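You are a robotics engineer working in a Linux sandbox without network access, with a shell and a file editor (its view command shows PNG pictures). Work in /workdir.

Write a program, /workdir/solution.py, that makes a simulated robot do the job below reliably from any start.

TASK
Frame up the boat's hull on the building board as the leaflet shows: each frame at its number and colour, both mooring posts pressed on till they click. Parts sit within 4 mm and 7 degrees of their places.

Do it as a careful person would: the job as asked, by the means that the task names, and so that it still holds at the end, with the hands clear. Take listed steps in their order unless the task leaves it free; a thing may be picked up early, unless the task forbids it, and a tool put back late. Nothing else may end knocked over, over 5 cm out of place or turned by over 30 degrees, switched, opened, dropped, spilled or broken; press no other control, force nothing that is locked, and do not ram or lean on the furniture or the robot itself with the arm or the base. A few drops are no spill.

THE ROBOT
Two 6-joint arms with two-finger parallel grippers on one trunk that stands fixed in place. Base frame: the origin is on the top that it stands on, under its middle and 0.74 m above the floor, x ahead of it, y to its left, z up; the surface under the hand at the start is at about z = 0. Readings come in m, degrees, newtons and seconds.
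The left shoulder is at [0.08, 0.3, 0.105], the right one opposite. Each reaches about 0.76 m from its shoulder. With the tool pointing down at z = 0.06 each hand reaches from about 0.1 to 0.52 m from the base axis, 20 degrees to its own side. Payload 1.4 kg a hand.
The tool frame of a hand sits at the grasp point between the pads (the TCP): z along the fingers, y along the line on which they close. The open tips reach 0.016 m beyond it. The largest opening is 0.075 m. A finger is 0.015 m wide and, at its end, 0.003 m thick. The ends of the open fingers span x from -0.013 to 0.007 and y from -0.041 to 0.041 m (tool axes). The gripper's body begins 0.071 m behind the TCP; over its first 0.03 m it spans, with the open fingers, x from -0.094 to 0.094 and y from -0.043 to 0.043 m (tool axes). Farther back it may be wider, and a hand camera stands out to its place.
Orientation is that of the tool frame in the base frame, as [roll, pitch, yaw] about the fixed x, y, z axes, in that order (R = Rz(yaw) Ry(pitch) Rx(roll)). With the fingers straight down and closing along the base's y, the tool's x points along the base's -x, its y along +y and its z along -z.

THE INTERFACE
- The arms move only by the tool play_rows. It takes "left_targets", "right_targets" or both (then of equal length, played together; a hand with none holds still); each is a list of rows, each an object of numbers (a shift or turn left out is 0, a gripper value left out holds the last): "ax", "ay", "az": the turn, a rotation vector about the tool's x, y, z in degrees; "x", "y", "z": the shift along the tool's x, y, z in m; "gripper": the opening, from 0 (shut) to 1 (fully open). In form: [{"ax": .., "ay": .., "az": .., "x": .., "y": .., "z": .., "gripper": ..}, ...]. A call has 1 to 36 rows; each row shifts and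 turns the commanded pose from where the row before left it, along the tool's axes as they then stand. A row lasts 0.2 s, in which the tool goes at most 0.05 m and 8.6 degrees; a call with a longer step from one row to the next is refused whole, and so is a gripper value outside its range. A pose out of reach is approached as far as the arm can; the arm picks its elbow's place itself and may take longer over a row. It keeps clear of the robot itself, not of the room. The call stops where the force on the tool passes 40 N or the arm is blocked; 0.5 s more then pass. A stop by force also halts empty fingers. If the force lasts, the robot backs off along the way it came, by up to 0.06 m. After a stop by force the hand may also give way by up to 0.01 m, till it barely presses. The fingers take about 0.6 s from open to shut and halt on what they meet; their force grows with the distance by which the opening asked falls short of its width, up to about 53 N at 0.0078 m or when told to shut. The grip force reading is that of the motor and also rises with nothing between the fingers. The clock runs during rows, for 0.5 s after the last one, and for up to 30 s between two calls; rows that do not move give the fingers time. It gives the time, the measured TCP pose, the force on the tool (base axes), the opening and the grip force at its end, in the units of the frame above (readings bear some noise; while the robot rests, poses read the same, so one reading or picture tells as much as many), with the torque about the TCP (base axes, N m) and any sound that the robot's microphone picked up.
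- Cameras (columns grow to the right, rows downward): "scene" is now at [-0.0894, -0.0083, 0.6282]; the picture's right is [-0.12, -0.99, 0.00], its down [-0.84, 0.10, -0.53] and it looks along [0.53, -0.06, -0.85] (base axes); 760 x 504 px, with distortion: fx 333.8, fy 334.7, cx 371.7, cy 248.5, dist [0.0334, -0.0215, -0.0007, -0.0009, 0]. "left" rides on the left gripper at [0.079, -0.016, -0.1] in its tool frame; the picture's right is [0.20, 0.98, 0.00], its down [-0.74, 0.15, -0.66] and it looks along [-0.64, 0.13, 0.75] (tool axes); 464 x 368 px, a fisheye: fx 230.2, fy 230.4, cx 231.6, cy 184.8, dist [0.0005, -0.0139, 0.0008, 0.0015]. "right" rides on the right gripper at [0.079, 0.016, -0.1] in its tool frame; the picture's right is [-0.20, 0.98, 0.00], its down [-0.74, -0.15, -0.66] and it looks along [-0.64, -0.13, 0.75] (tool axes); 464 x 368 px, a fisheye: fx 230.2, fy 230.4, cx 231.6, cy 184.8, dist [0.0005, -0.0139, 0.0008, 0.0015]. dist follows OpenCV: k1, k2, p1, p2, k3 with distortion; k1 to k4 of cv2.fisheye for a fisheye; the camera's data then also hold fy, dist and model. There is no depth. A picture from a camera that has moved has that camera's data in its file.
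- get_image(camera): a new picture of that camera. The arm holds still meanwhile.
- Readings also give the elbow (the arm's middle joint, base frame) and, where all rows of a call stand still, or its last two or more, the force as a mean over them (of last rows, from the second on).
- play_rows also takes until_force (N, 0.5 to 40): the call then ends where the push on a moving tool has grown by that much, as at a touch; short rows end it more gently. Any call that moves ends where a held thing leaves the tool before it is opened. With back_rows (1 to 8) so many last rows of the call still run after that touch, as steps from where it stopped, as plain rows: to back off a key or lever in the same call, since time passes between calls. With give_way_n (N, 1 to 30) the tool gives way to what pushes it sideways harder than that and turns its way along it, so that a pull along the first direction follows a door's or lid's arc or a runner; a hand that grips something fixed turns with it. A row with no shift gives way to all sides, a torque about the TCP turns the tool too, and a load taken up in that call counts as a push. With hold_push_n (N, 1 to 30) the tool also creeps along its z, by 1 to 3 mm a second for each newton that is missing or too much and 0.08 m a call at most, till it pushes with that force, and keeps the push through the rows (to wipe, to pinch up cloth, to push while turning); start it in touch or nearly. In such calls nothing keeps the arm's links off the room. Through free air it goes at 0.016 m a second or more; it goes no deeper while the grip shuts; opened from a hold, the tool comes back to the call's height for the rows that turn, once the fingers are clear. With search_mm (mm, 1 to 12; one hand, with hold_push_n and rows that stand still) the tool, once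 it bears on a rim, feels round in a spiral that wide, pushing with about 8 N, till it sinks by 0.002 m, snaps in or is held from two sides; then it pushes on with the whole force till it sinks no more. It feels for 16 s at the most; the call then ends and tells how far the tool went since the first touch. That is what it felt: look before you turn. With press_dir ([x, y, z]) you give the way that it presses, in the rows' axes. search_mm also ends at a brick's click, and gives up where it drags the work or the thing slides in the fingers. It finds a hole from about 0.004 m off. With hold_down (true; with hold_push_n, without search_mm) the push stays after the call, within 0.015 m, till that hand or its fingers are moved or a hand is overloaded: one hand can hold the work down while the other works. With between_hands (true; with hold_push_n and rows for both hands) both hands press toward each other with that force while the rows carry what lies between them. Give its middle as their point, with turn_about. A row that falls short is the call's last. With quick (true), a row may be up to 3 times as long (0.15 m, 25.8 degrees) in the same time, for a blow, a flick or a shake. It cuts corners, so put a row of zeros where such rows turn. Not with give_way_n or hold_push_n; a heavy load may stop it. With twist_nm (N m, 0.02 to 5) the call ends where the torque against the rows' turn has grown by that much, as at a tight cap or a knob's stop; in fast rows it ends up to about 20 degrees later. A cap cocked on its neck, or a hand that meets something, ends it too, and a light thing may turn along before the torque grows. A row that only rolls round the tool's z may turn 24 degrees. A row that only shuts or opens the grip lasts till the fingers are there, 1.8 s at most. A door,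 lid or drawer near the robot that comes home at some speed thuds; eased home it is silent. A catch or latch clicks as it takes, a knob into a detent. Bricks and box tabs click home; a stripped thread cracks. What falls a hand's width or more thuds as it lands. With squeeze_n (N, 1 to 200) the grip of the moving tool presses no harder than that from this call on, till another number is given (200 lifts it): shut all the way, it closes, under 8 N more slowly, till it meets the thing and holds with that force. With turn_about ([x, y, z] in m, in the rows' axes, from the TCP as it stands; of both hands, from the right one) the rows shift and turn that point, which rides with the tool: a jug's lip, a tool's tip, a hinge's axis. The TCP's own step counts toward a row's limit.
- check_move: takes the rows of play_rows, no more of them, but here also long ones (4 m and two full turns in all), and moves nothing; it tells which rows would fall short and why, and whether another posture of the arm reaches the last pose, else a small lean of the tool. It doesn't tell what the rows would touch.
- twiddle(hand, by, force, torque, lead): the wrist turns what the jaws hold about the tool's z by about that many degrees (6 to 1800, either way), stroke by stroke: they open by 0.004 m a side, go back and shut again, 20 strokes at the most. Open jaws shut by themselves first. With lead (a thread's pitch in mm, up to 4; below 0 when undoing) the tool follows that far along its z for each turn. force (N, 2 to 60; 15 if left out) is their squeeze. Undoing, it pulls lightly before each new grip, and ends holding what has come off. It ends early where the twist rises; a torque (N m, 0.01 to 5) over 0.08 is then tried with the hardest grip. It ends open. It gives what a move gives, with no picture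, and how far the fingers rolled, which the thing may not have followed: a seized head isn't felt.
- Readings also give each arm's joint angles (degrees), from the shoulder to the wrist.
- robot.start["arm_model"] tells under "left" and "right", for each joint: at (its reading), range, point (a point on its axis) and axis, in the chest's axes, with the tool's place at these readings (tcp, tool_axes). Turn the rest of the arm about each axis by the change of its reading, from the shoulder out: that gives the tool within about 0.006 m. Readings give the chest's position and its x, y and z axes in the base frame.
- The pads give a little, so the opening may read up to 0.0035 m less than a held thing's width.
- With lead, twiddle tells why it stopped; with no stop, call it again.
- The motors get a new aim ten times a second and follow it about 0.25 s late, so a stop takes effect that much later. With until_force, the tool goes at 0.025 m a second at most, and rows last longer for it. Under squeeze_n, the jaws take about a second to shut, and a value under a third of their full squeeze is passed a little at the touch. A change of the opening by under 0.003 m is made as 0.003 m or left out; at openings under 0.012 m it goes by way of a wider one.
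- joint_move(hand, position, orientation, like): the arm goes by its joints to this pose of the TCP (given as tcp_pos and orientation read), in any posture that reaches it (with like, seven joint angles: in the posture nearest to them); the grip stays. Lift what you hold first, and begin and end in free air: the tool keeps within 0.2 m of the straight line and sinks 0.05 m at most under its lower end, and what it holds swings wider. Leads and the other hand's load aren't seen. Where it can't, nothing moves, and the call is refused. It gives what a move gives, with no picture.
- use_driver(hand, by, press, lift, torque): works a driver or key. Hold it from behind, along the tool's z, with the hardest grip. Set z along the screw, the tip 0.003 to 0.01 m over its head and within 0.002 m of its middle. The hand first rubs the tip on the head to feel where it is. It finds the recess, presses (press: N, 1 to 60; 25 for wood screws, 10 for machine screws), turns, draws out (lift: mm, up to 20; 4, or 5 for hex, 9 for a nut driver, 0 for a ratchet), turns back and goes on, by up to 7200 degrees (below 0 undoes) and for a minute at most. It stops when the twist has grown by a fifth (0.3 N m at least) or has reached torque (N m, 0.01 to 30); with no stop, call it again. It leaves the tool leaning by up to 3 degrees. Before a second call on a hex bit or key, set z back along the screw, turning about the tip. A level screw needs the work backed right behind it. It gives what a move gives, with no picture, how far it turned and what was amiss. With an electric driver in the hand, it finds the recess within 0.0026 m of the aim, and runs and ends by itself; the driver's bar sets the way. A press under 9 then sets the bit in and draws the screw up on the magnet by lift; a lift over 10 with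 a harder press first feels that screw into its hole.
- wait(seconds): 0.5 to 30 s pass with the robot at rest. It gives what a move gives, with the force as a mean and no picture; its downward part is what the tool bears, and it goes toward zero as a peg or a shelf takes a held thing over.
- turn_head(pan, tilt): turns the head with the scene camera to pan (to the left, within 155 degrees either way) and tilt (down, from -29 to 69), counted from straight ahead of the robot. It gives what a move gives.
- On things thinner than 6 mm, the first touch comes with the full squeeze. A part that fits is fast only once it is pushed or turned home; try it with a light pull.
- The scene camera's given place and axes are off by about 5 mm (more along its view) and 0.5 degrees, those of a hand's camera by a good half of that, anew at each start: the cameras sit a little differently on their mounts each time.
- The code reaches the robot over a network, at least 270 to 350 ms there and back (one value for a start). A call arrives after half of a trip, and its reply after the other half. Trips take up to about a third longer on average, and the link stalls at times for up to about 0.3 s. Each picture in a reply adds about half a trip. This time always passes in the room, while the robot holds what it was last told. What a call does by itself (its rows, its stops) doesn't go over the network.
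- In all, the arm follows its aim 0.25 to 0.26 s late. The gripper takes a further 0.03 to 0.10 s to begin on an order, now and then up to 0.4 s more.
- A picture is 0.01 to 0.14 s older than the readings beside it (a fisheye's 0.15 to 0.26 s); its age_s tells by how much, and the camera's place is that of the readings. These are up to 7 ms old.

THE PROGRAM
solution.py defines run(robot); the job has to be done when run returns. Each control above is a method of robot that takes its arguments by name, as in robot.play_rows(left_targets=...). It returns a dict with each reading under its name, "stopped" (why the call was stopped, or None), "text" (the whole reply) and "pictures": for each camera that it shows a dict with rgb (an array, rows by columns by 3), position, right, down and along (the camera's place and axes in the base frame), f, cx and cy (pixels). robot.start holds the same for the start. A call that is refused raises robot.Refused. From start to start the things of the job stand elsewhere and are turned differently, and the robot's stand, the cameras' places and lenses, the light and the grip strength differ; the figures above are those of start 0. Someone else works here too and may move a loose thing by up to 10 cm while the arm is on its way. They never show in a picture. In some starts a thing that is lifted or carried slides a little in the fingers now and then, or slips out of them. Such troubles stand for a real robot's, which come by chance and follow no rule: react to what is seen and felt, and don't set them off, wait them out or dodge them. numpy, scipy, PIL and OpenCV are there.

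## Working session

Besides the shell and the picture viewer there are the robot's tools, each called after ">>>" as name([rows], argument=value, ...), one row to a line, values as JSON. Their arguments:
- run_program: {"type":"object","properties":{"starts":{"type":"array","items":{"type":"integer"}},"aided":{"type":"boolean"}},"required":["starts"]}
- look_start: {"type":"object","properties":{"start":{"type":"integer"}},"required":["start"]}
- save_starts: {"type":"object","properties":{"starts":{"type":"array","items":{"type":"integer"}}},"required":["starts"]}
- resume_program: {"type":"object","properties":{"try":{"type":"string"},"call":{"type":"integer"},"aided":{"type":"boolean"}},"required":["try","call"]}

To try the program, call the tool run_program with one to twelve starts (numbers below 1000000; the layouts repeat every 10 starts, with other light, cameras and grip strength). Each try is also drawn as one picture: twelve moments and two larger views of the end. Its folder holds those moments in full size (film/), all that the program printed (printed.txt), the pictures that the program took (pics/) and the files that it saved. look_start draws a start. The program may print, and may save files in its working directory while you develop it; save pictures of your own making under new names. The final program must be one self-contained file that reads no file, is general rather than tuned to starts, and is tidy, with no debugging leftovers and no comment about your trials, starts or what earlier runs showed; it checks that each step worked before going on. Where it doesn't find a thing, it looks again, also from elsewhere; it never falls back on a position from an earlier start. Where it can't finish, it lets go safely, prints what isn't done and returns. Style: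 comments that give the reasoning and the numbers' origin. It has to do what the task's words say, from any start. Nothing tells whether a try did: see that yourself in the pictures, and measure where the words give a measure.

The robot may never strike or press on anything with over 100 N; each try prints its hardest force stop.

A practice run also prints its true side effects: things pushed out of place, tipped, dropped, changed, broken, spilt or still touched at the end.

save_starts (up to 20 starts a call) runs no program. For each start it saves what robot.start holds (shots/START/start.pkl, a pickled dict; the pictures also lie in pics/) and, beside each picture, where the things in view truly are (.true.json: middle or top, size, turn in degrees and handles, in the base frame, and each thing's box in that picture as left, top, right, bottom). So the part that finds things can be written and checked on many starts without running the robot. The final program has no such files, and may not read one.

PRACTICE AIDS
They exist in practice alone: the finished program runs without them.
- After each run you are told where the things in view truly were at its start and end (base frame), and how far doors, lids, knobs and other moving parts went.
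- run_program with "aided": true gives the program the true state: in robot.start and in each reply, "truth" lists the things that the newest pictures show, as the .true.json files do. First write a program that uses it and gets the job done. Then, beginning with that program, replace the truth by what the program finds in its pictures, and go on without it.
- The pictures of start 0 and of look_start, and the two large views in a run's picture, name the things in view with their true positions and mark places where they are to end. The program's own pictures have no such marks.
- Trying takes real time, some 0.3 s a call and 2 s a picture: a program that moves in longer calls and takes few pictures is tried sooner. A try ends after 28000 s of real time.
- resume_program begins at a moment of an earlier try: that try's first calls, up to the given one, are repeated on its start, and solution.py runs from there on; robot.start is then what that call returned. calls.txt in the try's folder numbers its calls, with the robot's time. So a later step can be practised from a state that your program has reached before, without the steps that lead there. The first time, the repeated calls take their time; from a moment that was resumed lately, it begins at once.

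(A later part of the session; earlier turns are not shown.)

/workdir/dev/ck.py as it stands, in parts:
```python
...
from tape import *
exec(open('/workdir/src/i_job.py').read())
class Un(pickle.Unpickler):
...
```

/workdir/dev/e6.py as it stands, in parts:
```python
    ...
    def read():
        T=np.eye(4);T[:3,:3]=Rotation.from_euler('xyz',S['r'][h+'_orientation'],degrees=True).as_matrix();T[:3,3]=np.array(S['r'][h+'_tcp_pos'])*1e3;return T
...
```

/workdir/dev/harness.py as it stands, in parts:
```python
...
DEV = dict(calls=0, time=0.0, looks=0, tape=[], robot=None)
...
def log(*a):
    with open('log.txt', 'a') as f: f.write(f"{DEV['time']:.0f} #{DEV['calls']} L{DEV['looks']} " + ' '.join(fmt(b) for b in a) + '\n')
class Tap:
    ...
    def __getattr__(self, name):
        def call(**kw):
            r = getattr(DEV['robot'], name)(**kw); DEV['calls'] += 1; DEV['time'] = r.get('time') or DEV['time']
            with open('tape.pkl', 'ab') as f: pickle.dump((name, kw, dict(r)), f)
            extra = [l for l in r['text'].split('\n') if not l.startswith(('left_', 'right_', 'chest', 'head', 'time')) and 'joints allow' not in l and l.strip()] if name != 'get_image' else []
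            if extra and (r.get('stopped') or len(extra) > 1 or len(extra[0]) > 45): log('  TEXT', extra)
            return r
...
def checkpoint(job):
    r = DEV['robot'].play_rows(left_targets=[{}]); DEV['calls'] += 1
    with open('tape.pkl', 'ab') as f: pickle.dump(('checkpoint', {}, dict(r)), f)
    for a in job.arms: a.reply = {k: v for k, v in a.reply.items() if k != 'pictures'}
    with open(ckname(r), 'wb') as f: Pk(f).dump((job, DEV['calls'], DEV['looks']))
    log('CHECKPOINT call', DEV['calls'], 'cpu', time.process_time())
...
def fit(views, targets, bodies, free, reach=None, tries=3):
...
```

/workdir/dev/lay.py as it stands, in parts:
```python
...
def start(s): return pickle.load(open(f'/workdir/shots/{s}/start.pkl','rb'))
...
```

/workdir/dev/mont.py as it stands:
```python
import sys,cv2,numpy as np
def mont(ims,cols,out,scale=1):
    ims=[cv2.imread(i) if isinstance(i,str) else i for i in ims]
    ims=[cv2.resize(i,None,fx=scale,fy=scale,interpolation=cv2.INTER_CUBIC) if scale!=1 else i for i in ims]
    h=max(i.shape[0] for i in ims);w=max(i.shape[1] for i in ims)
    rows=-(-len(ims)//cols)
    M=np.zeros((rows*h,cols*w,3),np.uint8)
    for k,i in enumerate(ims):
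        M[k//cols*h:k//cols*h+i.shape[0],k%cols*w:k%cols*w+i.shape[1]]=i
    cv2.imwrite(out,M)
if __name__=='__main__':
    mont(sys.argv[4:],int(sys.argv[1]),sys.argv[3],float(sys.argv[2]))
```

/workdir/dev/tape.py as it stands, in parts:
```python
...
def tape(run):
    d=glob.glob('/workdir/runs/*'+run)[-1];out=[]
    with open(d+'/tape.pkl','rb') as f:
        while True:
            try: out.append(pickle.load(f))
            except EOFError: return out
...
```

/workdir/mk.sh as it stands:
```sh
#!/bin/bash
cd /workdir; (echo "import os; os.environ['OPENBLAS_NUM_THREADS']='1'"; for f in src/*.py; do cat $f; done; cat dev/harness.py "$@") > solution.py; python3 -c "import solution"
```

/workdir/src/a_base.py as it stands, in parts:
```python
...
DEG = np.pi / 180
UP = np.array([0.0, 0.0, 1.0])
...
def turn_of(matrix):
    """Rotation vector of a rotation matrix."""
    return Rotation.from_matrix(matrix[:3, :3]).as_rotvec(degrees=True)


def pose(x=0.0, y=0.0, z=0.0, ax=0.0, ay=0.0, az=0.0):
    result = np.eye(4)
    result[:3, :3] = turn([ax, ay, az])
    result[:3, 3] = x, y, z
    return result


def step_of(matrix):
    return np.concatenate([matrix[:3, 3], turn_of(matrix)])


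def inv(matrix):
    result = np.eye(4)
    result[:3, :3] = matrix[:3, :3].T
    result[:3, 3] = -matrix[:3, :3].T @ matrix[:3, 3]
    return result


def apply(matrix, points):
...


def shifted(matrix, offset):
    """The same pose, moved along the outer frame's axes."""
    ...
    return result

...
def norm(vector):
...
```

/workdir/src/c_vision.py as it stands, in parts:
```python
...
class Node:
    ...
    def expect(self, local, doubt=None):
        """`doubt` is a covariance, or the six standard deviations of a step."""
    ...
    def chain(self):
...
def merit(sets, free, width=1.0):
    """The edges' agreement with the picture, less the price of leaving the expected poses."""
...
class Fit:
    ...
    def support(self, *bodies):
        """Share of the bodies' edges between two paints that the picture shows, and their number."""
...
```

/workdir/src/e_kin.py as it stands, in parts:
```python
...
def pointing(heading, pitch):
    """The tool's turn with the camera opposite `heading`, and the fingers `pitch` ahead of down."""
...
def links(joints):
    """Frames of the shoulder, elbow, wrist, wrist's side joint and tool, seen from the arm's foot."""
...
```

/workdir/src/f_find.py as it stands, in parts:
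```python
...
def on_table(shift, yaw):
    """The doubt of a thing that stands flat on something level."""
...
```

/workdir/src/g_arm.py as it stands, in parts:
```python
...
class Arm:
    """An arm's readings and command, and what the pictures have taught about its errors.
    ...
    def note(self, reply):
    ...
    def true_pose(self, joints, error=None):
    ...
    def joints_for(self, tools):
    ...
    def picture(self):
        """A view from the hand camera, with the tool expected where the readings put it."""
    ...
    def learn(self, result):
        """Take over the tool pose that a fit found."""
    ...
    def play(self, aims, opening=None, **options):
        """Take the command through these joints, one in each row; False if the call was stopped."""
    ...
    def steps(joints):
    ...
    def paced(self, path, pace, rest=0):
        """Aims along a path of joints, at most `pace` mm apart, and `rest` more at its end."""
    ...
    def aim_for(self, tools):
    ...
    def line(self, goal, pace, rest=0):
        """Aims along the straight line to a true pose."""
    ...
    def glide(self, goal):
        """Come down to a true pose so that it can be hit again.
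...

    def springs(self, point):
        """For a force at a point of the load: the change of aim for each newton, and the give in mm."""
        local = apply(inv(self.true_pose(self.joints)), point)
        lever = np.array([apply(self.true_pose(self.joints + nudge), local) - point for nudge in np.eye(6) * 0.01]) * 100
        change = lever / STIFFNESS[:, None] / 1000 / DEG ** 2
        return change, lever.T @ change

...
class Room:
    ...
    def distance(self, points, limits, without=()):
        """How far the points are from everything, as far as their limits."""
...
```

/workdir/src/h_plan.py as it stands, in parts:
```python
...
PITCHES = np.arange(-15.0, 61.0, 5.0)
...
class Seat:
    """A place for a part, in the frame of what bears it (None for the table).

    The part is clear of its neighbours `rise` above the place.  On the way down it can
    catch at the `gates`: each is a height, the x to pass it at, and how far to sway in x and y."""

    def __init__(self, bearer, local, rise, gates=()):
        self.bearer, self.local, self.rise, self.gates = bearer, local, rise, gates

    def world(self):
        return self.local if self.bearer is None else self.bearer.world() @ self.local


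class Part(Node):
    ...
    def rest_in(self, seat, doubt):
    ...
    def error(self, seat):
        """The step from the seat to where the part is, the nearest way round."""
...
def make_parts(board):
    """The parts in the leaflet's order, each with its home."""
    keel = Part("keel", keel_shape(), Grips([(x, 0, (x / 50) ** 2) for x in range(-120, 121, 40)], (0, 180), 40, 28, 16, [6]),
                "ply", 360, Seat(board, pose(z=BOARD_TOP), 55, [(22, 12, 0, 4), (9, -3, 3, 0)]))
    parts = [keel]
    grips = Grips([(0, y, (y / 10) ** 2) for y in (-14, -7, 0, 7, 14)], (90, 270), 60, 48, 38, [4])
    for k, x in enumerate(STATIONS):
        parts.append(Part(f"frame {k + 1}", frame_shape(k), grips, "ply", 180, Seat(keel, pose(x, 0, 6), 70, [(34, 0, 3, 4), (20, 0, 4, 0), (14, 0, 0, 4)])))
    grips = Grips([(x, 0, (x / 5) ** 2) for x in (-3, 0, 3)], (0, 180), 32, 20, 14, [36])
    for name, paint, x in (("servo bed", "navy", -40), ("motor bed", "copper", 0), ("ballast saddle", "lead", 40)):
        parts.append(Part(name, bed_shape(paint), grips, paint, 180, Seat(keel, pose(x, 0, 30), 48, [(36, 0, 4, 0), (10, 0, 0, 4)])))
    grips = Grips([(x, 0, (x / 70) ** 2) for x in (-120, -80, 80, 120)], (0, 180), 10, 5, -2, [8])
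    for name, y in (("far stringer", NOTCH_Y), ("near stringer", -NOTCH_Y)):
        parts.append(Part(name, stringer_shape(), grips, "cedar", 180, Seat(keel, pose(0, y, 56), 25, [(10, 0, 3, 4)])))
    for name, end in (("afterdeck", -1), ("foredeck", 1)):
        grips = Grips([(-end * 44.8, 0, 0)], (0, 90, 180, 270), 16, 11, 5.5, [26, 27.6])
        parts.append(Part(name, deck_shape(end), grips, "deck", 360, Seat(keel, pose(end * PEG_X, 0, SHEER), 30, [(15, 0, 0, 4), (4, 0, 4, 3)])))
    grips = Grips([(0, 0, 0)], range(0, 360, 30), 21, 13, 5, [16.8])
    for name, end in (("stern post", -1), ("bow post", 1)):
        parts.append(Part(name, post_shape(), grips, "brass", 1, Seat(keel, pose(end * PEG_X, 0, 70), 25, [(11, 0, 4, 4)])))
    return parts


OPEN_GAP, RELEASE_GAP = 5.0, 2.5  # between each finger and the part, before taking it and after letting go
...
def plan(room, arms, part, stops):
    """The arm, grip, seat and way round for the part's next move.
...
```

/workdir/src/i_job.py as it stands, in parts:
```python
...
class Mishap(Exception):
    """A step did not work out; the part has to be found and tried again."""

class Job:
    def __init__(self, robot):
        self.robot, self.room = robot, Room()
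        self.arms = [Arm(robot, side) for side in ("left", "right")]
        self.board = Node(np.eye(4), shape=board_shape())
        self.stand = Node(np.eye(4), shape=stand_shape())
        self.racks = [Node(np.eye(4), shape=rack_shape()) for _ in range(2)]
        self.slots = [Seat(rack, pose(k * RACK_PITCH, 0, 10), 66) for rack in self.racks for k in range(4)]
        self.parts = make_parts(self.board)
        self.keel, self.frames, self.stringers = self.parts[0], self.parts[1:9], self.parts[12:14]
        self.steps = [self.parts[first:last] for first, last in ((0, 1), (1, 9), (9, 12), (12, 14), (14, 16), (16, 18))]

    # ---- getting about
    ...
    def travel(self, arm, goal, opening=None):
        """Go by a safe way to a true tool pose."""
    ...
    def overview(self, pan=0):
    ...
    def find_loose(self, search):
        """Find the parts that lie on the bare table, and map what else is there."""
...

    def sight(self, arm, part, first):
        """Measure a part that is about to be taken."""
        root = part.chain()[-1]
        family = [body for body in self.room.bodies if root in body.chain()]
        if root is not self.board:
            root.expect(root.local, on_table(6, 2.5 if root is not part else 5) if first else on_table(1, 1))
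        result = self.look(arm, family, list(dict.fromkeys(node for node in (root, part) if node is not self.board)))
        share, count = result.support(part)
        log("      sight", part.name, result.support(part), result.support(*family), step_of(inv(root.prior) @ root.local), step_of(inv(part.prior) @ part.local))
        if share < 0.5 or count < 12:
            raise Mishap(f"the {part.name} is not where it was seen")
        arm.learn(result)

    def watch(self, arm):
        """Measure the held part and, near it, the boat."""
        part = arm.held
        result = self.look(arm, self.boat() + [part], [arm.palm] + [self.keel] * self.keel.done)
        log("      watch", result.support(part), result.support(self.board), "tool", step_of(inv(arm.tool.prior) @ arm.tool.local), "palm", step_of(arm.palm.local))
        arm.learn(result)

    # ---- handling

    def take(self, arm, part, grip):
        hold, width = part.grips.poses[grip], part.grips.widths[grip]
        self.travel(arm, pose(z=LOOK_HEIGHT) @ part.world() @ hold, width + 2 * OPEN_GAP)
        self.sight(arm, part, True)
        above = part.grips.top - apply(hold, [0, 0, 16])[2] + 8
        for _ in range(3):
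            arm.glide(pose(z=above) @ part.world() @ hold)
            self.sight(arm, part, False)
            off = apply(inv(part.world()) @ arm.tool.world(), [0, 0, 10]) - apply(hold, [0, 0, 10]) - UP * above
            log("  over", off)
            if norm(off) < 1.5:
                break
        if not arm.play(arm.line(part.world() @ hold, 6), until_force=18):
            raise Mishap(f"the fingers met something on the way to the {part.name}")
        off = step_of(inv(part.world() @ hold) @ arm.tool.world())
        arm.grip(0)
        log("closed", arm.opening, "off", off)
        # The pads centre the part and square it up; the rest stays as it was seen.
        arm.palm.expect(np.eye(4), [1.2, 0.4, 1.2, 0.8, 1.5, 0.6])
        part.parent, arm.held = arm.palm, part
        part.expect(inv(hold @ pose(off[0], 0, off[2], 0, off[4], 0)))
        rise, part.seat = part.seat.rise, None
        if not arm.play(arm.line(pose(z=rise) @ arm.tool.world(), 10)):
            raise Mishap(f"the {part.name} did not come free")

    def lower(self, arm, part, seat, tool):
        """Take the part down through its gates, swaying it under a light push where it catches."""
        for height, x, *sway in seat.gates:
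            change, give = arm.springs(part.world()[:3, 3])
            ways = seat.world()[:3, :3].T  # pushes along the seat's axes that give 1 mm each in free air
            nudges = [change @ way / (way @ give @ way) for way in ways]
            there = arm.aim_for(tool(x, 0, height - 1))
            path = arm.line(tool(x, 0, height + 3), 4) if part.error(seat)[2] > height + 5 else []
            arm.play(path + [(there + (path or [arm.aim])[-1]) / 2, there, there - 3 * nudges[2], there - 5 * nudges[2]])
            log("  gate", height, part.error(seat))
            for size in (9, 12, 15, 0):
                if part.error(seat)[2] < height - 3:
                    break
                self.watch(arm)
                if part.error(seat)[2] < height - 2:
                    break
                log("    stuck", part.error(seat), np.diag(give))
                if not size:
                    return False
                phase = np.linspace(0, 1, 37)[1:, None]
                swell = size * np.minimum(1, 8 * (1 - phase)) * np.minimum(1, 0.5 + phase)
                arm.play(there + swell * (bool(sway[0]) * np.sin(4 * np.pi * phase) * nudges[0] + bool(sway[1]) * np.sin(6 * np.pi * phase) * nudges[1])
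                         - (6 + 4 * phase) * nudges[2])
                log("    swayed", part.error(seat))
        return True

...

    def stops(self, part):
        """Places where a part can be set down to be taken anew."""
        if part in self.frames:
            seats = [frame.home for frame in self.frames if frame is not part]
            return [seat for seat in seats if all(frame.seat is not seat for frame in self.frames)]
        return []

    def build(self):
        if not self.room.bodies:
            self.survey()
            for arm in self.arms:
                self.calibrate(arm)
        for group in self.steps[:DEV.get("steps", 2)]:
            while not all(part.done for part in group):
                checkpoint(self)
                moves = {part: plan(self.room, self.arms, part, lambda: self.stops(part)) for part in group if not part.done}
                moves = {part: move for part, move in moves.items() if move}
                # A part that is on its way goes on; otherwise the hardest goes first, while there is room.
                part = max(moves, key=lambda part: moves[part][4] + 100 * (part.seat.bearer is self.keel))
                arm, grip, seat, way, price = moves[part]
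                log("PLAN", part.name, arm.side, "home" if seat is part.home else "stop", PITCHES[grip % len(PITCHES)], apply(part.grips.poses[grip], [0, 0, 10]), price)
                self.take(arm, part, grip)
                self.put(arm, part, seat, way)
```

```bash
cd /workdir && cat > dev/e10.py <<'EOF'
def run(robot):
    h='right';arm=Arm(robot,h);D=[]
    rng=np.random.default_rng(1)
    v=int(abs(robot.start['left_tcp_pos'][0])*1e4)
    def anchor(T):
        arm.note(robot.joint_move(hand=h,position=list(T[:3,3]/1e3),orientation=list(Rotation.from_matrix(T[:3,:3]).as_euler('xyz',degrees=True))));arm.aim=arm.joints_for(T)
    def tip(q): return apply(links(q)[-1],[0,0,40])
    for p,T in enumerate((shifted(pointing(0,28),[470,-60,150.]),shifted(pointing(70,25),[450,-30,140.]))):
        anchor(T);arm.lag=np.zeros(6);arm.glides=0
        for S in range(5):
            arm.glide(T);arm.glide(T)
            base=arm.aim.copy();q0=arm.joints_for(T);ref=tip(q0)
            J=np.array([tip(q0+d)-ref for d in np.eye(6)*.01]).T*100
            Ji=np.zeros((6,3));Ji[:3]=np.linalg.inv(J[:,:3])
            if S in (1,3,4): base[3:]+=arm.sides[3:]*0.35
            for k in range(8):
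                c=np.append(rng.normal(size=2)*0.8,0);lag=arm.lag.copy()
                if S==0: arm.glide(pose(*c)@T);arm.lag=lag
                if S==1: arm.play([base+Ji@(c+[0,0,z]) for z in (6,10,10,7,4.5,2.5,1,0,0)])
                if S==2: arm.play([arm.aim_for(pose(*c+[0,0,z])@T) for z in (6,10,10,7,4.5,2.5,1,0,0)])
                if S>=3:
                    back=np.zeros(6);back[1:3]=arm.sides[1:3]*np.maximum(abs((Ji@[0,0,8])[1:3]),[1,1.1])
                    if S==4: back[0]=0.3
                    arm.play([base+Ji@c+back*z for z in (.6,1,1,.7,.45,.25,.1,0,0)])
                log('E',p,S,k,tip(arm.joints)-ref-c,arm.joints-arm.aim, 'sides',arm.sides if k==0 else '', Ji@[0,0,8] if k==0 else '')
                D.append((p,S,tip(arm.joints)-ref-c))
    for p in range(2):
        for S in range(5):
            e=np.array([d[2] for d in D if d[:2]==(p,S)]);print(p,S,'mean',np.round(e.mean(0),2).tolist(),'sd',np.round(e.std(0),2).tolist())
EOF
./mk.sh dev/e10.py
```

```text
(no output)
```

>>> run_program(starts=[14,12], aided=true)

```text
start 14: the program ran to its end; ended at 263 s after 102 calls; force stops 0; side effects: none; picture: runs/019_start14/film.png
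truly, at the start (base frame, m): plywood keel middle [0.274, 0.208, 0.049], turned -90.0 degrees; hull frame middle [0.182, -0.176, 0.04], turned -96.0 degrees; hull frame middle [0.228, -0.181, 0.04], turned -96.0 degrees; hull frame middle [0.274, -0.186, 0.04], turned -96.0 degrees; hull frame middle [0.32, -0.191, 0.04], turned -96.0 degrees; hull frame middle [0.278, -0.333, 0.04], turned -87.0 degrees; hull frame middle [0.324, -0.331, 0.04], turned -87.0 degrees; hull frame middle [0.369, -0.329, 0.04], turned -87.0 degrees; hull frame middle [0.415, -0.326, 0.04], turned -87.0 degrees; motor bed middle [0.3, -0.508, 0.016], turned -77.0 degrees; servo bed middle [0.356, -0.45, 0.016], turned -111.0 degrees; ballast saddle middle [0.515, -0.454, 0.012], turned -84.0 degrees; deck stringer middle [0.195, 0.211, 0.023], turned -90.0 degrees; deck stringer middle [0.235, 0.205, 0.023], turned -90.0 degrees; pointed foredeck middle [0.614, -0.318, 0.008], turned -91.0 degrees; rounded afterdeck middle [0.493, 0.331, 0.008], turned -125.0 degrees
truly, at the end (base frame, m): plywood keel middle [0.274, 0.208, 0.049], turned -90.0 degrees; hull frame middle [0.182, -0.176, 0.04], turned -96.0 degrees; hull frame middle [0.228, -0.181, 0.04], turned -96.0 degrees; hull frame middle [0.274, -0.186, 0.04], turned -96.0 degrees; hull frame middle [0.32, -0.191, 0.04], turned -96.0 degrees; hull frame middle [0.278, -0.333, 0.04], turned -87.0 degrees; hull frame middle [0.369, -0.329, 0.04], turned -87.0 degrees; motor bed middle [0.3, -0.508, 0.016], turned -77.0 degrees; servo bed middle [0.356, -0.45, 0.016], turned -111.0 degrees; deck stringer middle [0.195, 0.211, 0.023], turned -90.0 degrees; deck stringer middle [0.235, 0.205, 0.023], turned -90.0 degrees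; pointed foredeck middle [0.614, -0.318, 0.008], turned -91.0 degrees; rounded afterdeck middle [0.493, 0.331, 0.008], turned -125.0 degrees; mooring post middle [0.509, 0.439, 0.011], turned 179.0 degrees; mooring post middle [0.397, 0.413, 0.011], turned -177.0 degrees; keel rest middle [0.239, 0.208, 0.011], turned -90.0 degrees
0 0 mean [-0.45, -0.62, -0.29] sd [0.21, 0.43, 0.67]
0 1 mean [-1.35, -0.42, 2.89] sd [0.75, 0.58, 1.01]
0 2 mean [-0.34, -0.16, -0.15] sd [0.25, 0.41, 0.67]
0 3 mean [-0.16, -0.28, -1.04] sd [0.9, 0.63, 0.84]
0 4 mean [-0.3, 1.04, -0.46] sd [1.12, 0.59, 1.0]
1 0 mean [-0.02, -0.43, 0.71] sd [0.53, 0.3, 0.56]
1 1 mean [-0.33, 0.46, 3.38] sd [0.46, 0.47, 0.59]
1 2 mean [1.04, 0.4, -0.22] sd [0.44, 0.25, 0.89]
1 3 mean [-1.13, -0.47, -0.81] sd [1.0, 0.53, 0.39]
1 4 mean [-0.87, 1.16, -1.34] sd [0.66, 0.73, 0.41]

start 12: the program ran to its end; ended at 275 s after 102 calls; force stops 0; side effects: none; picture: runs/019_start12/film.png
truly, at the start (base frame, m): plywood keel middle [0.356, 0.266, 0.049], turned -100.0 degrees; hull frame middle [0.239, -0.227, 0.04], turned -76.0 degrees; hull frame middle [0.284, -0.217, 0.04], turned -76.0 degrees; hull frame middle [0.328, -0.206, 0.04], turned -76.0 degrees; hull frame middle [0.373, -0.195, 0.04], turned -76.0 degrees; hull frame middle [0.258, -0.358, 0.04], turned -84.0 degrees; hull frame middle [0.304, -0.353, 0.04], turned -84.0 degrees; hull frame middle [0.35, -0.348, 0.04], turned -84.0 degrees; hull frame middle [0.396, -0.343, 0.04], turned -84.0 degrees; motor bed middle [0.27, -0.457, 0.016], turned -94.0 degrees; servo bed middle [0.375, -0.444, 0.016], turned -54.0 degrees; ballast saddle middle [0.449, -0.504, 0.012], turned -119.0 degrees; deck stringer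 middle [0.279, 0.283, 0.023], turned -100.0 degrees; deck stringer middle [0.318, 0.27, 0.023], turned -100.0 degrees; pointed foredeck middle [0.582, -0.337, 0.008], turned -85.0 degrees; rounded afterdeck middle [0.518, 0.318, 0.008], turned -54.0 degrees
truly, at the end (base frame, m): plywood keel middle [0.356, 0.266, 0.049], turned -100.0 degrees; hull frame middle [0.239, -0.227, 0.04], turned -76.0 degrees; hull frame middle [0.284, -0.217, 0.04], turned -76.0 degrees; hull frame middle [0.328, -0.206, 0.04], turned -76.0 degrees; hull frame middle [0.373, -0.195, 0.04], turned -76.0 degrees; hull frame middle [0.258, -0.358, 0.04], turned -84.0 degrees; motor bed middle [0.27, -0.457, 0.016], turned -94.0 degrees; servo bed middle [0.375, -0.444, 0.016], turned -54.0 degrees; ballast saddle middle [0.449, -0.504, 0.012], turned -119.0 degrees; deck stringer middle [0.279, 0.283, 0.023], turned -100.0 degrees; deck stringer middle [0.318, 0.27, 0.023], turned -100.0 degrees; pointed foredeck middle [0.582, -0.337, 0.008], turned -85.0 degrees; rounded afterdeck middle [0.518, 0.318, 0.008], turned -54.0 degrees; mooring post middle [0.493, 0.449, 0.011], turned -171.0 degrees; mooring post middle [0.45, 0.459, 0.011], turned -170.0 degrees; keel rest middle [0.322, 0.272, 0.011], turned -100.0 degrees
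0 0 mean [-0.21, -0.4, 0.9] sd [0.16, 0.2, 0.8]
0 1 mean [-0.45, -0.58, 4.17] sd [0.37, 0.61, 0.43]
0 2 mean [-0.29, -0.3, 0.15] sd [0.35, 0.33, 0.3]
0 3 mean [-0.14, 1.7, -0.63] sd [0.64, 0.49, 0.56]
0 4 mean [0.22, 1.43, 0.87] sd [0.86, 0.56, 0.83]
1 0 mean [0.19, 0.1, 0.73] sd [0.27, 0.3, 0.26]
1 1 mean [0.29, 0.92, 3.49] sd [1.22, 0.81, 0.45]
1 2 mean [-0.12, 0.91, 0.25] sd [0.27, 0.45, 0.33]
1 3 mean [0.53, 0.59, -0.56] sd [0.78, 0.38, 0.33]
1 4 mean [-0.76, 0.91, -0.16] sd [1.02, 1.05, 0.71]
```

```bash
cd /workdir && cat dev/p3.py dev/sv.py dev/lay.py | cut -c1-260; grep -h CHECKP runs/017_start12/log.txt runs/018_start14/log.txt; sed -n 1,40p dev/dv.py | cut -c1-200
```

```text
from sv import *
from lay import start
import time
TR=pickle.load(open('../tmp/true11.pkl','rb'))
class R: pass
G=dict(keel=Grips([(x,0,(x/60)**2) for x in range(-120,121,40)],[0,180],28,16,[6]),
 frame=Grips([(0,y,(y/10)**2) for y in(-12,0,12)],[90,270],48,38,[4]),
 bed=Grips([(x,0,(x/5)**2) for x in(-5,0,5)],[0,180],17,10,[36]),
 stringer=Grips([(x+d,0,(x/80)**2) for x in(-120,-80,80,120) for d in(-6,0,6)],[0,180],5,-2,[8]),
 fore=Grips([(-45,0,0)],[0,90,180,270],11,5.5,[26,27.6]),aft=Grips([(45,0,0)],[0,90,180,270],11,5.5,[26,27.6]),
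 post=Grips([(0,0,0)],range(0,360,30),13,5,[17]))
for s in map(int,sys.argv[1:]):
    T,c=TR[s];r=R();r.start=start(s);arms=[Arm(r,h) for h in('left','right')];room=Room();t0=time.time()
    N={}
    for k,P in T.items():
        sh='rack' if k.startswith('rack') else 'stringer' if k in('s0','s1') else 'post' if k in('p0','p1') else k
        g='frame' if k[1:].isdigit() and k[0]=='f' else 'bed' if k in('navy','copper','lead') else sh
        N[k]=Part(k,SH[sh],G.get(g),'wood',1 if g=='post' else 180 if g in('frame','bed','stringer') else 360);N[k].local=P
    room.bodies=list(N.values());S=Search(View(L11(s)[3]['pic'],Node(c)));S.claim(room.bodies);room.set_clutter(S.clutter())
    K=T['board']@pose(z=16);out=[]
    jobs=[('keel',pose(),45,20)]+[(f'f{k}',pose(STATIONS[k],0,6),45,65) for k in range(8)]+[(p,pose(x,0,30),45,10) for p,x in(('navy',-40),('copper',0),('lead',40))]+[('s0',pose(0,24,56),20,20),('s1',pose(0,-24,56),20,20),('aft',pose(-168,0,66),25,10),('fore',
    for k,L,rise,r0 in jobs:
        if k not in N: continue
        p=N[k];seat=Seat(None,K@L,p.period,0,rise);best=[];half=[]
        for a in arms:
            e1=ease(room,a,p,p.local[None],r0)[0];e2=ease(room,a,p,seat.poses(),rise).max(0);e=np.minimum(e1,e2);i=(e-p.grips.prices*(e>0)*0.3).argmax();best.append((e[i],a.side[0],i));half+=[e1.max(),e2.max()]
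        e,h,i=max(best);pit=PITCHES[i%len(PITCHES)]
        out.append(f'{k}:{h}{e:.0f}/{pit:.0f}' if e>1.5 else f'{k}:[{e:.0f}|'+','.join('%d'%max(x,-1) for x in half)+']');p.local=K@L
    print(s,f'{time.time()-t0:.0f}s',' '.join(out))
from dv import *
def L11(s): return pickle.load(open(f'/workdir/runs/011_start{s}/log.pkl','rb'))
SH=dict(board=board_shape(),keel=keel_shape(),stand=stand_shape(),rack=rack_shape(),stringer=stringer_shape(),post=post_shape(),fore=deck_shape(1),aft=deck_shape(-1),**{p:bed_shape(p) for p in('navy','copper','lead')},**{f'f{k}':frame_shape(k) for k in range(8
def truth_nodes(T):
    N={};fr=[]
    for t in T:
        x,y,z=np.array(t['centre'])*1e3;n=t['name'];a=t.get('yaw',0);sg=[2,2,.01,.01,.01,1]
        def add(k,P,sh=None,sg=sg): N[k]=Node(P,sg,shape=SH[sh or k])
        if n=='plywood keel': add('keel',pose(x,y,8,az=a)@pose(-8.5));add('stand',pose(x,y,0,az=a))
        elif n=='hull frame':
            k=int(np.argmin(np.abs(np.array(BEAMS)-t['size'][0]*1e3)));add(f'f{k}',pose(x,y,10,az=a+90))
            if k in(4,1): add(f'rack{k}',pose(x,y,0,az=a+90),'rack')
        elif n=='deck stringer': add('s%d'%('s0' in N),pose(x,y,18,az=a),'stringer')
        elif n=='mooring post': add('p%d'%('p0' in N),pose(x,y,0),'post')
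        elif 'foredeck' in n: add('fore',pose(x,y,0,az=a)@pose(14.7))
        elif 'afterdeck' in n: add('aft',pose(x,y,0,az=a)@pose(-23.2))
        elif n in('motor bed','servo bed','ballast saddle'): add({'m':'copper','s':'navy','b':'lead'}[n[0]],pose(x,y,0,az=a))
    return N
from dv import *
import json
def start(s): return pickle.load(open(f'/workdir/shots/{s}/start.pkl','rb'))
def truth(s): return json.load(open(glob.glob(f'/workdir/shots/{s}/pics/*scene*.true.json')[0]))['things']
if __name__=='__main__':
    BS=board_shape();out={};ims=[]
    for s in range(20):
        p=start(s)['pictures']['scene'];v=View(p,Node(campose(p)))
        # white mask in top view
        a,b=np.meshgrid(np.arange(350,600,2.),np.arange(-350,450,2.),indexing='ij');top=v.sample(v.project(np.stack([a,b,a*0+16],-1)))
        red=(top[...,0]>2.2*top[...,1])&(top[...,0]>2.2*top[...,2])&(top[...,0]>70)
        w=(top.min(-1)>0.72*top.max(-1))&(top.min(-1)>120)
        k=np.zeros((81,241),np.float32)-1;k[10:-10,10:-10]=1;k[-10:]=0
        sc=cv2.filter2D(w.astype(np.float32)*2-1,-1,k);i,j=np.unravel_index(sc.argmax(),sc.shape)
        B=Node(pose(a[i,j],b[i,j],0,az=-90),[8,8,.01,.01,.01,2],shape=BS)
        for r in(14,8): f=fit([v],[B],[B],[B],reach=r,tries=6)
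        print(s,a[i,j],b[i,j],step_of(B.local),f.support(B));out[s]=B.local
        if s<10: ims.append(overlay(v,[B],[B],1)[:330,120:640])
    pickle.dump(out,open('../tmp/boards.pkl','wb'));mont(ims,3,'../tmp/a.png')
61 #22 L14 CHECKPOINT call 22 cpu 11.97
123 #54 L24 CHECKPOINT call 54 cpu 14.01
58 #22 L14 CHECKPOINT call 22 cpu 11.42
276 #116 L49 CHECKPOINT call 116 cpu 17.48
import sys,pickle,glob,os
os.environ['OPENBLAS_NUM_THREADS']='1'
sys.path.insert(0,'/workdir/dev')
for f in ['a_base','b_shape','c_vision','d_parts','e_kin','f_find','g_arm','h_plan']: exec(open(f'/workdir/src/{f}.py').read())
from mont import mont
np.set_printoptions(precision=2,suppress=True,linewidth=170)
def campose(pic):
    T=np.eye(4);U,_,V=np.linalg.svd(np.array([pic['right'],pic['down'],pic['along']]).T);T[:3,:3]=U@V;T[:3,3]=np.array(pic['position'])*1e3;return T
def toolpose(read,h):
    T=np.eye(4);T[:3,:3]=Rotation.from_euler('xyz',read[h+'_orientation'],degrees=True).as_matrix();T[:3,3]=np.array(read[h+'_tcp_pos'])*1e3;return T
def bright(rgb,g=0.75): return (255*(np.clip(rgb,0,255)[...,::-1]/255.)**g).astype(np.uint8)
def overlay(view,targets,bodies,sc=2,crop=None,label=''):
    im=cv2.resize(bright(view.rgb),None,fx=sc,fy=sc,interpolation=cv2.INTER_CUBIC)
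    e=Edges(view,targets,bodies,3,2.5)
    a=e.agreement(np.zeros(len(e.pixel)),1.0).max(1)
    for p,q in zip(e.pixel,a):
        cv2.circle(im,tuple(np.round(((p+0.5)*sc-0.5)*16).astype(int)),14,(0,255,0) if q>0.15 else (0,0,255),-1,cv2.LINE_AA,4)
    if crop: im=im[:int(crop*sc)]
    cv2.putText(im,label,(5,18),0,0.55,(0,255,255),2)
    return im
def ortho(view,T,xs,ys,res=0.25,grid=10,g=0.75):
    # picture of the x-y plane of frame T; x to the right, y up
    a,b=np.meshgrid(np.arange(xs[0],xs[1],res),np.arange(ys[1],ys[0],-res))
    px=view.project(apply(T,np.stack([a,b,0*a],-1)))
    im=bright(view.sample(px,view.rgb),g);im[~view.inside(px,0)]=0
    return gridded(im,xs,ys,res,grid)
def gridded(im,xs,ys,res,grid):
    o=im.copy()
    if grid:
        for x in np.arange(np.ceil(xs[0]/grid)*grid,xs[1],grid):
            k=int(round((x-xs[0])/res));cv2.line(o,(k,0),(k,o.shape[0]),(255,255,0),1)
        for y in np.arange(np.ceil(ys[0]/grid)*grid,ys[1],grid):
            k=int(round((ys[1]-y)/res));cv2.line(o,(0,k),(o.shape[1],k),(255,255,0),1)
        im=cv2.addWeighted(im,0.75,o,0.25,0)
        for x in np.arange(np.ceil(xs[0]/grid)*grid,xs[1],grid): cv2.putText(im,'%d'%x,(int((x-xs[0])/res)-8,12),0,0.38,(255,255,255),1)
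        for y in np.arange(np.ceil(ys[0]/grid)*grid,ys[1],grid): cv2.putText(im,'%d'%y,(0,int((ys[1]-y)/res)+4),0,0.38,(255,255,255),1)
    return im
XZ=pose(ax=90)   # frame whose x,y are the parent's x,z
YZ=np.array([[0,0,1,0],[1,0,0,0],[0,1,0,0],[0,0,0,1.]])
def shapefit(make,P,names,sets_fn,free,iters=3):
```

```bash
cd /workdir/dev && python3 - <<'EOF'
from tape import *
import collections
c=collections.Counter();keys=set()
for run in ('017_start12','017_start14','018_start14','018_start12','006_start14'):
    try:T=tape(run)
    except Exception as e: continue
    for n,kw,r in T:
        keys|=set(r)
        for l in r['text'].split('\n'):
            if not l.startswith(('left_','right_','chest','head','time')): c[(n,l[:150])]+=1
print(keys)
for k,v in c.most_common(14):print(v,k)
print(T[30][2]['text'])
EOF
```

```text
{'left_tcp_pos', 'right_force', 'chest position', "left joints allow a turn about the tool's z of", 'truth', 'taken', 'right_gripper_force', 'left_width', 'time', 'text', 'left_wrist_torque', 'stopped', 'left_elbow', 'left_mean force', 'right_mean force', 'left_force', 'right_elbow', 'right_orientation', 'right_tcp_pos', 'right_joint angles', "right joints allow a turn about the tool's z of", 'chest axes', 'right_width', 'head pan, tilt', 'left_orientation', 'left_gripper_force', 'pictures', 'right_wrist_torque', 'left_joint angles', 'arm_model'}
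221 ('get_image', 'taken')
69 ('play_rows', "right joints allow a turn about the tool's z of: [90.0, -150.0]")
56 ('play_rows', "right joints allow a turn about the tool's z of: [180.0, -50.0]")
54 ('play_rows', "right joints allow a turn about the tool's z of: [80.0, -160.0]")
49 ('play_rows', "left joints allow a turn about the tool's z of: [60.0, -180.0]")
25 ('play_rows', "right joints allow a turn about the tool's z of: [80.0, -150.0]")
22 ('play_rows', "left joints allow a turn about the tool's z of: [120.0, -120.0]")
18 ('play_rows', "right joints allow a turn about the tool's z of: [120.0, -120.0]")
16 ('play_rows', "right joints allow a turn about the tool's z of: [20.0, -230.0]")
12 ('play_rows', "left joints allow a turn about the tool's z of: [0.0, -240.0]")
12 ('play_rows', "right joints allow a turn about the tool's z of: [140.0, -90.0]")
11 ('play_rows', "left joints allow a turn about the tool's z of: [140.0, -90.0]")
8 ('play_rows', "left joints allow a turn about the tool's z of: [60.0, -30.0]")
7 ('checkpoint', "left joints allow a turn about the tool's z of: [120.0, -120.0]")
taken
```

```bash
cd /workdir && python3 - <<'EOF'
import re
p='src/g_arm.py';s=open(p).read()
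s=s.replace('''    def springs(self, point):''','''    def shift(self, offsets, **options):
        """Take the command, as it stands, through these offsets along the room's axes."""
        start = self.true_pose(self.aim) @ self.fix
        return self.play(list(self.joints_for(np.array([shifted(start, offset) for offset in offsets]))), **options)

    def springs(self, point):''')
open(p,'w').write(s)

p='src/h_plan.py';s=open(p).read()
s=s.replace("each is a height, the x to pass it at, and how far to sway in x and y.","each is a height, the x to pass it at, and the play in x and y\n    (0 where that way does not matter).")
s=s.replace("[(22, 12, 0, 4), (9, -3, 3, 0)]","[(22, 12, 0, 1.2), (9, -2, 2, 0)]")
s=s.replace("[(34, 0, 3, 4), (20, 0, 4, 0), (14, 0, 0, 4)]","[(34, 0, 1.2, 2), (14, 0, 0, 1.5)]")
s=s.replace("[(36, 0, 4, 0), (10, 0, 0, 4)]","[(36, 0, 1, 1.5), (10, 0, 0, 0.8)]")
s=s.replace("[(10, 0, 3, 4)]","[(10, 0, 0.8, 0.8)]")
s=s.replace("[(15, 0, 0, 4), (4, 0, 4, 3)]","[(15, 0, 2, 0.7), (4, 0, 0.6, 0.6)]")
s=s.replace("[(11, 0, 4, 4)]","[(11, 0, 0.7, 0.7)]")
open(p,'w').write(s)

p='src/i_job.py';s=open(p).read()
a=s.index('    def lower(self');b=s.index('    def stops(self')
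s=s[:a]+'''    def line_up(self, arm, part, seat, at, place, play):
        """Bring the part to hover at `place`; `at` is where the command now puts it.

        A stroke up and down frees the joints, and they then follow a correction to about 0.4 mm."""
        for _ in range(4):
            seen = part.error(seat)[:3]
            if (np.abs(seen - place)[:2] < 0.7 * play)[play > 0].all() and -1.3 < (seen - place)[2] < 3:
                break
            arm.shift((place - at + np.outer([6, 10, 10, 7, 4.5, 2.5, 1, 0, 0], UP)) @ seat.world()[:3, :3].T)
            self.watch(arm)
            at = place + (part.error(seat)[:3] - place) * [0.8, 0.8, 0.6] * np.append(play > 0, True)
            log("  peck", part.error(seat) - np.append(place, [0, 0, 0]))
        return at

    def lower(self, arm, part, seat):
        """Take the part down through its gates; where it catches, lift it and try a little aside."""
        at, catches, index = part.error(seat)[:3], [0] * len(seat.gates), 0
        while index < len(seat.gates):
            height, x, *play = seat.gates[index]
            asides = list(dict.fromkeys(map(tuple, ASIDES * play)))
            if catches[index] > len(asides):
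                return False
            place = np.append(asides[max(catches[index] - 1, 0)], height + 2) + [x, 0, 0]
            if catches[index] or not index:
                at = self.line_up(arm, part, seat, at, place, np.array(play))
            count = int((at - place)[2] / 3.5)
            way = np.vstack([np.linspace(at, place, max(count, 1) + 1)[1:], place - np.outer([2, 4, 6, 7], UP)])
            arm.shift((way - at) @ seat.world()[:3, :3].T)
            at = way[-1]
            log("  gate", height, part.error(seat))
            if part.error(seat)[2] > height - 3:
                self.watch(arm)
            if part.error(seat)[2] < height - 1.8:
                index += 1
            else:
                log("  STUCK", part.error(seat))
                index = np.argmin([abs(gate[0] - part.error(seat)[2]) for gate in seat.gates[:index + 1]])
                catches[index] += 1
        way = np.linspace(at, at * [1, 1, 0] - 4 * UP, 3 + int(abs(at[2]) / 3))[1:]
        arm.shift((way - at) @ seat.world()[:3, :3].T)
        return True

    def click(self, arm, part):
        """Press a post down till it clicks."""
        change, give = arm.springs(part.world()[:3, 3])
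        start = arm.aim
        for push in range(3, 22, 3):
            arm.play([start - change @ UP * (push - 1.5), start - change @ UP * push])
            log("  press", push, part.error(part.home), arm.reply[arm.side + "_force"])
            if "click" in arm.reply["text"]:
                break
        arm.play(arm.paced([start], 6))

    def put(self, arm, part, seat, way):
        def tool(x=0.0, y=0.0, z=0.0):
            """The tool pose that holds the part so far from its place."""
            return seat.world() @ pose(x, y, z) @ way @ inv(part.world()) @ arm.tool.world()

        if seat.gates:
            height, x = seat.gates[0][:2]
            self.travel(arm, tool(x, 0, seat.rise))
            self.watch(arm)
            for attempt in range(2):
                for _ in range(4):
                    arm.glide(tool(x, 0, height + 4))
                    self.watch(arm)
                    off = part.error(seat) - [x, 0, height + 4, 0, 0, 0]
                    log("  hover", off)
                    swing = np.cross(off[3:] * DEG, part.shape.corners)
                    if norm(off[:2]) < 3 and np.abs(swing[:, :2]).max() < 1.2 and norm(off[3:]) < 1.5:
                        break
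                if self.lower(arm, part, seat):
                    break
                arm.play(arm.line(tool(x, 0, height + 10), 4))
            else:
                raise Mishap(f"the {part.name} does not go in")
            if part in self.posts:
                self.click(arm, part)
            self.watch(arm)
            log("  down", part.error(seat))
        else:
            self.travel(arm, tool(z=seat.rise))
            arm.play(arm.line(tool(z=-6), 4))
        arm.shift([2 * UP, 4 * UP])
        arm.grip(arm.opening + 2 * RELEASE_GAP + 3)
        part.rest_in(seat, [0.7, 1, 3, 1.5, 1.5, 1] if seat.gates else on_table(2, 3))
        part.expect(seat.local @ way)
        arm.held = None
        arm.play(arm.line(pose(z=35) @ arm.tool.world(), 12, 1))
        self.sight(arm, part, False)
        log("RESULT", part.name, part.error(seat))
        if seat.gates:
            part.expect(seat.local @ way, [0.4, 0.4, 0.2, 0.5, 0.1, 0.15] if part is self.keel else [0.3, 0.3, 0.2, 0.3, 0.3, 1.5])
        part.done = seat is part.home

'''+s[b:]
s=s.replace('''        return []

    def build''','''        places = np.stack(np.meshgrid(np.arange(180.0, 400, 15), np.arange(-150.0, 151, 15), [15]), -1).reshape(-1, 3)
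        size = np.linalg.norm(part.shape.corners[:, :2], axis=1).max()
        rating = self.room.distance(places, np.full(len(places), size + 50), [part]) - size
        rating -= np.hypot(places[:, 0] - 300, places[:, 1]) / 10
        seats = []
        while rating.max() > 5 and len(seats) < 12:
            best = places[rating.argmax()]
            seats += [Seat(None, pose(*best[:2], az=yaw), 20) for yaw in range(0, part.period, 45)]
            rating[np.linalg.norm(places - best, axis=1) < 50] = 0
        return seats

    def build''')
s=s.replace("        self.keel, self.frames, self.stringers = self.parts[0], self.parts[1:9], self.parts[12:14]\n        self.steps = [self.parts[first:last] for first, last in ((0, 1), (1, 9), (9, 12), (12, 14), (14, 16), (16, 18))]",
"        self.steps = [self.parts[first:last] for first, last in ((0, 1), (1, 9), (9, 12), (12, 14), (14, 16), (16, 18))]\n        (self.keel,), self.frames, self.beds, self.stringers, _, self.posts = self.steps")
s=s.replace('''class Job:''','''# Where to try, in units of the play, when a part catches although it seems to be lined up.
ASIDES = 1.3 * np.array([(0, 0), (0, 1), (0, -1), (1, 0), (-1, 0), (1, 1), (-1, -1), (1, -1), (-1, 1), (0, 2), (0, -2), (2, 0), (-2, 0)])


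class Job:''')
# bed's way round
a=s.index('    def sight(self');b=s.index('    def watch(self')
s=s[:a]+'''    def sight(self, arm, part, first):
        """Measure a part that is not in the hand."""
        root = part.chain()[-1]
        family = [body for body in self.room.bodies if root in body.chain()]
        if root is not self.board:
            root.expect(root.local, on_table(6, 2.5 if root is not part else 6) if first else on_table(1, 1))
        free = list(dict.fromkeys(node for node in (arm.tool, root, part) if node is not self.board))
        view, trials = arm.picture(), []
        starts = [node.local for node in free]
        for yaw in (0, 90) if first and part in self.beds and part is root else (0,):  # a bed is all but square
            for node, start in zip(free, starts):
                node.local = start
            part.expect(part.local @ pose(az=yaw)) if yaw else None
            result = fit([view], family, self.room.bodies + arm.fingers, free)
            trials.append((merit(result.sets, free) / max(len(result.which), 1), result, [node.local for node in free]))
            log("      sight", part.name, trials[-1][0], result.support(part), result.support(*family), step_of(inv(root.prior) @ root.local), step_of(inv(part.prior) @ part.local))
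        _, result, poses = max(trials, key=lambda trial: trial[0])
        for node, found in zip(free, poses):
            node.local = found
        share, count = result.support(part)
        if share < 0.5 or count < 12:
            raise Mishap(f"the {part.name} is not where it was seen")
        arm.learn(result)

'''+s[b:]
s=s.replace('''        self.sight(arm, part, True)
''','''        expected = part.world()
        self.sight(arm, part, True)
        if norm(turn_of(inv(expected) @ part.world())) > 30:
            return False
''')
s=s.replace('''            raise Mishap(f"the {part.name} did not come free")
''','''            raise Mishap(f"the {part.name} did not come free")
        return True
''')
a=s.index('        for group in self.steps[:DEV')
s=s[:a]+'''        for group in self.steps:
            while not all(part.done for part in group):
                checkpoint(self)
                if any(part.seat is None for part in group):
                    self.find_loose(self.overview())
                moves = {part: plan(self.room, self.arms, part, lambda: self.stops(part)) for part in group if not part.done}
                moves = {part: move for part, move in moves.items() if move}
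                # A part that is on its way goes on; otherwise the hardest goes first, while there is room.
                part = max(moves, key=lambda part: moves[part][4] + 100 * (part is self.last))
                arm, grip, seat, way, price = moves[part]
                self.last = part
                log("PLAN", part.name, arm.side, "home" if seat is part.home else "stop", PITCHES[grip % len(PITCHES)], apply(part.grips.poses[grip], [0, 0, 10]), price)
                try:
                    if self.take(arm, part, grip):
                        self.put(arm, part, seat, way)
                except Mishap as mishap:
                    log("MISHAP", mishap)
                    self.mishaps += 1
                    if arm.held or self.mishaps > 4 or part.seat is None or part.seat.bearer is not None:
                        raise
                    part.seat = None
'''
s=s.replace("        self.parts = make_parts(self.board)\n","        self.parts, self.last, self.mishaps = make_parts(self.board), None, 0\n")
open(p,'w').write(s)
p='dev/harness.py';s=open(p).read()
s=s.replace("if extra and (r.get('stopped') or len(extra) > 1 or len(extra[0]) > 45): log","if extra: log").replace("and 'joints allow' not in l","and 'joints allow' not in l and 'mean force' not in l")
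open(p,'w').write(s)
EOF
./mk.sh
```

```text
(no output)
```

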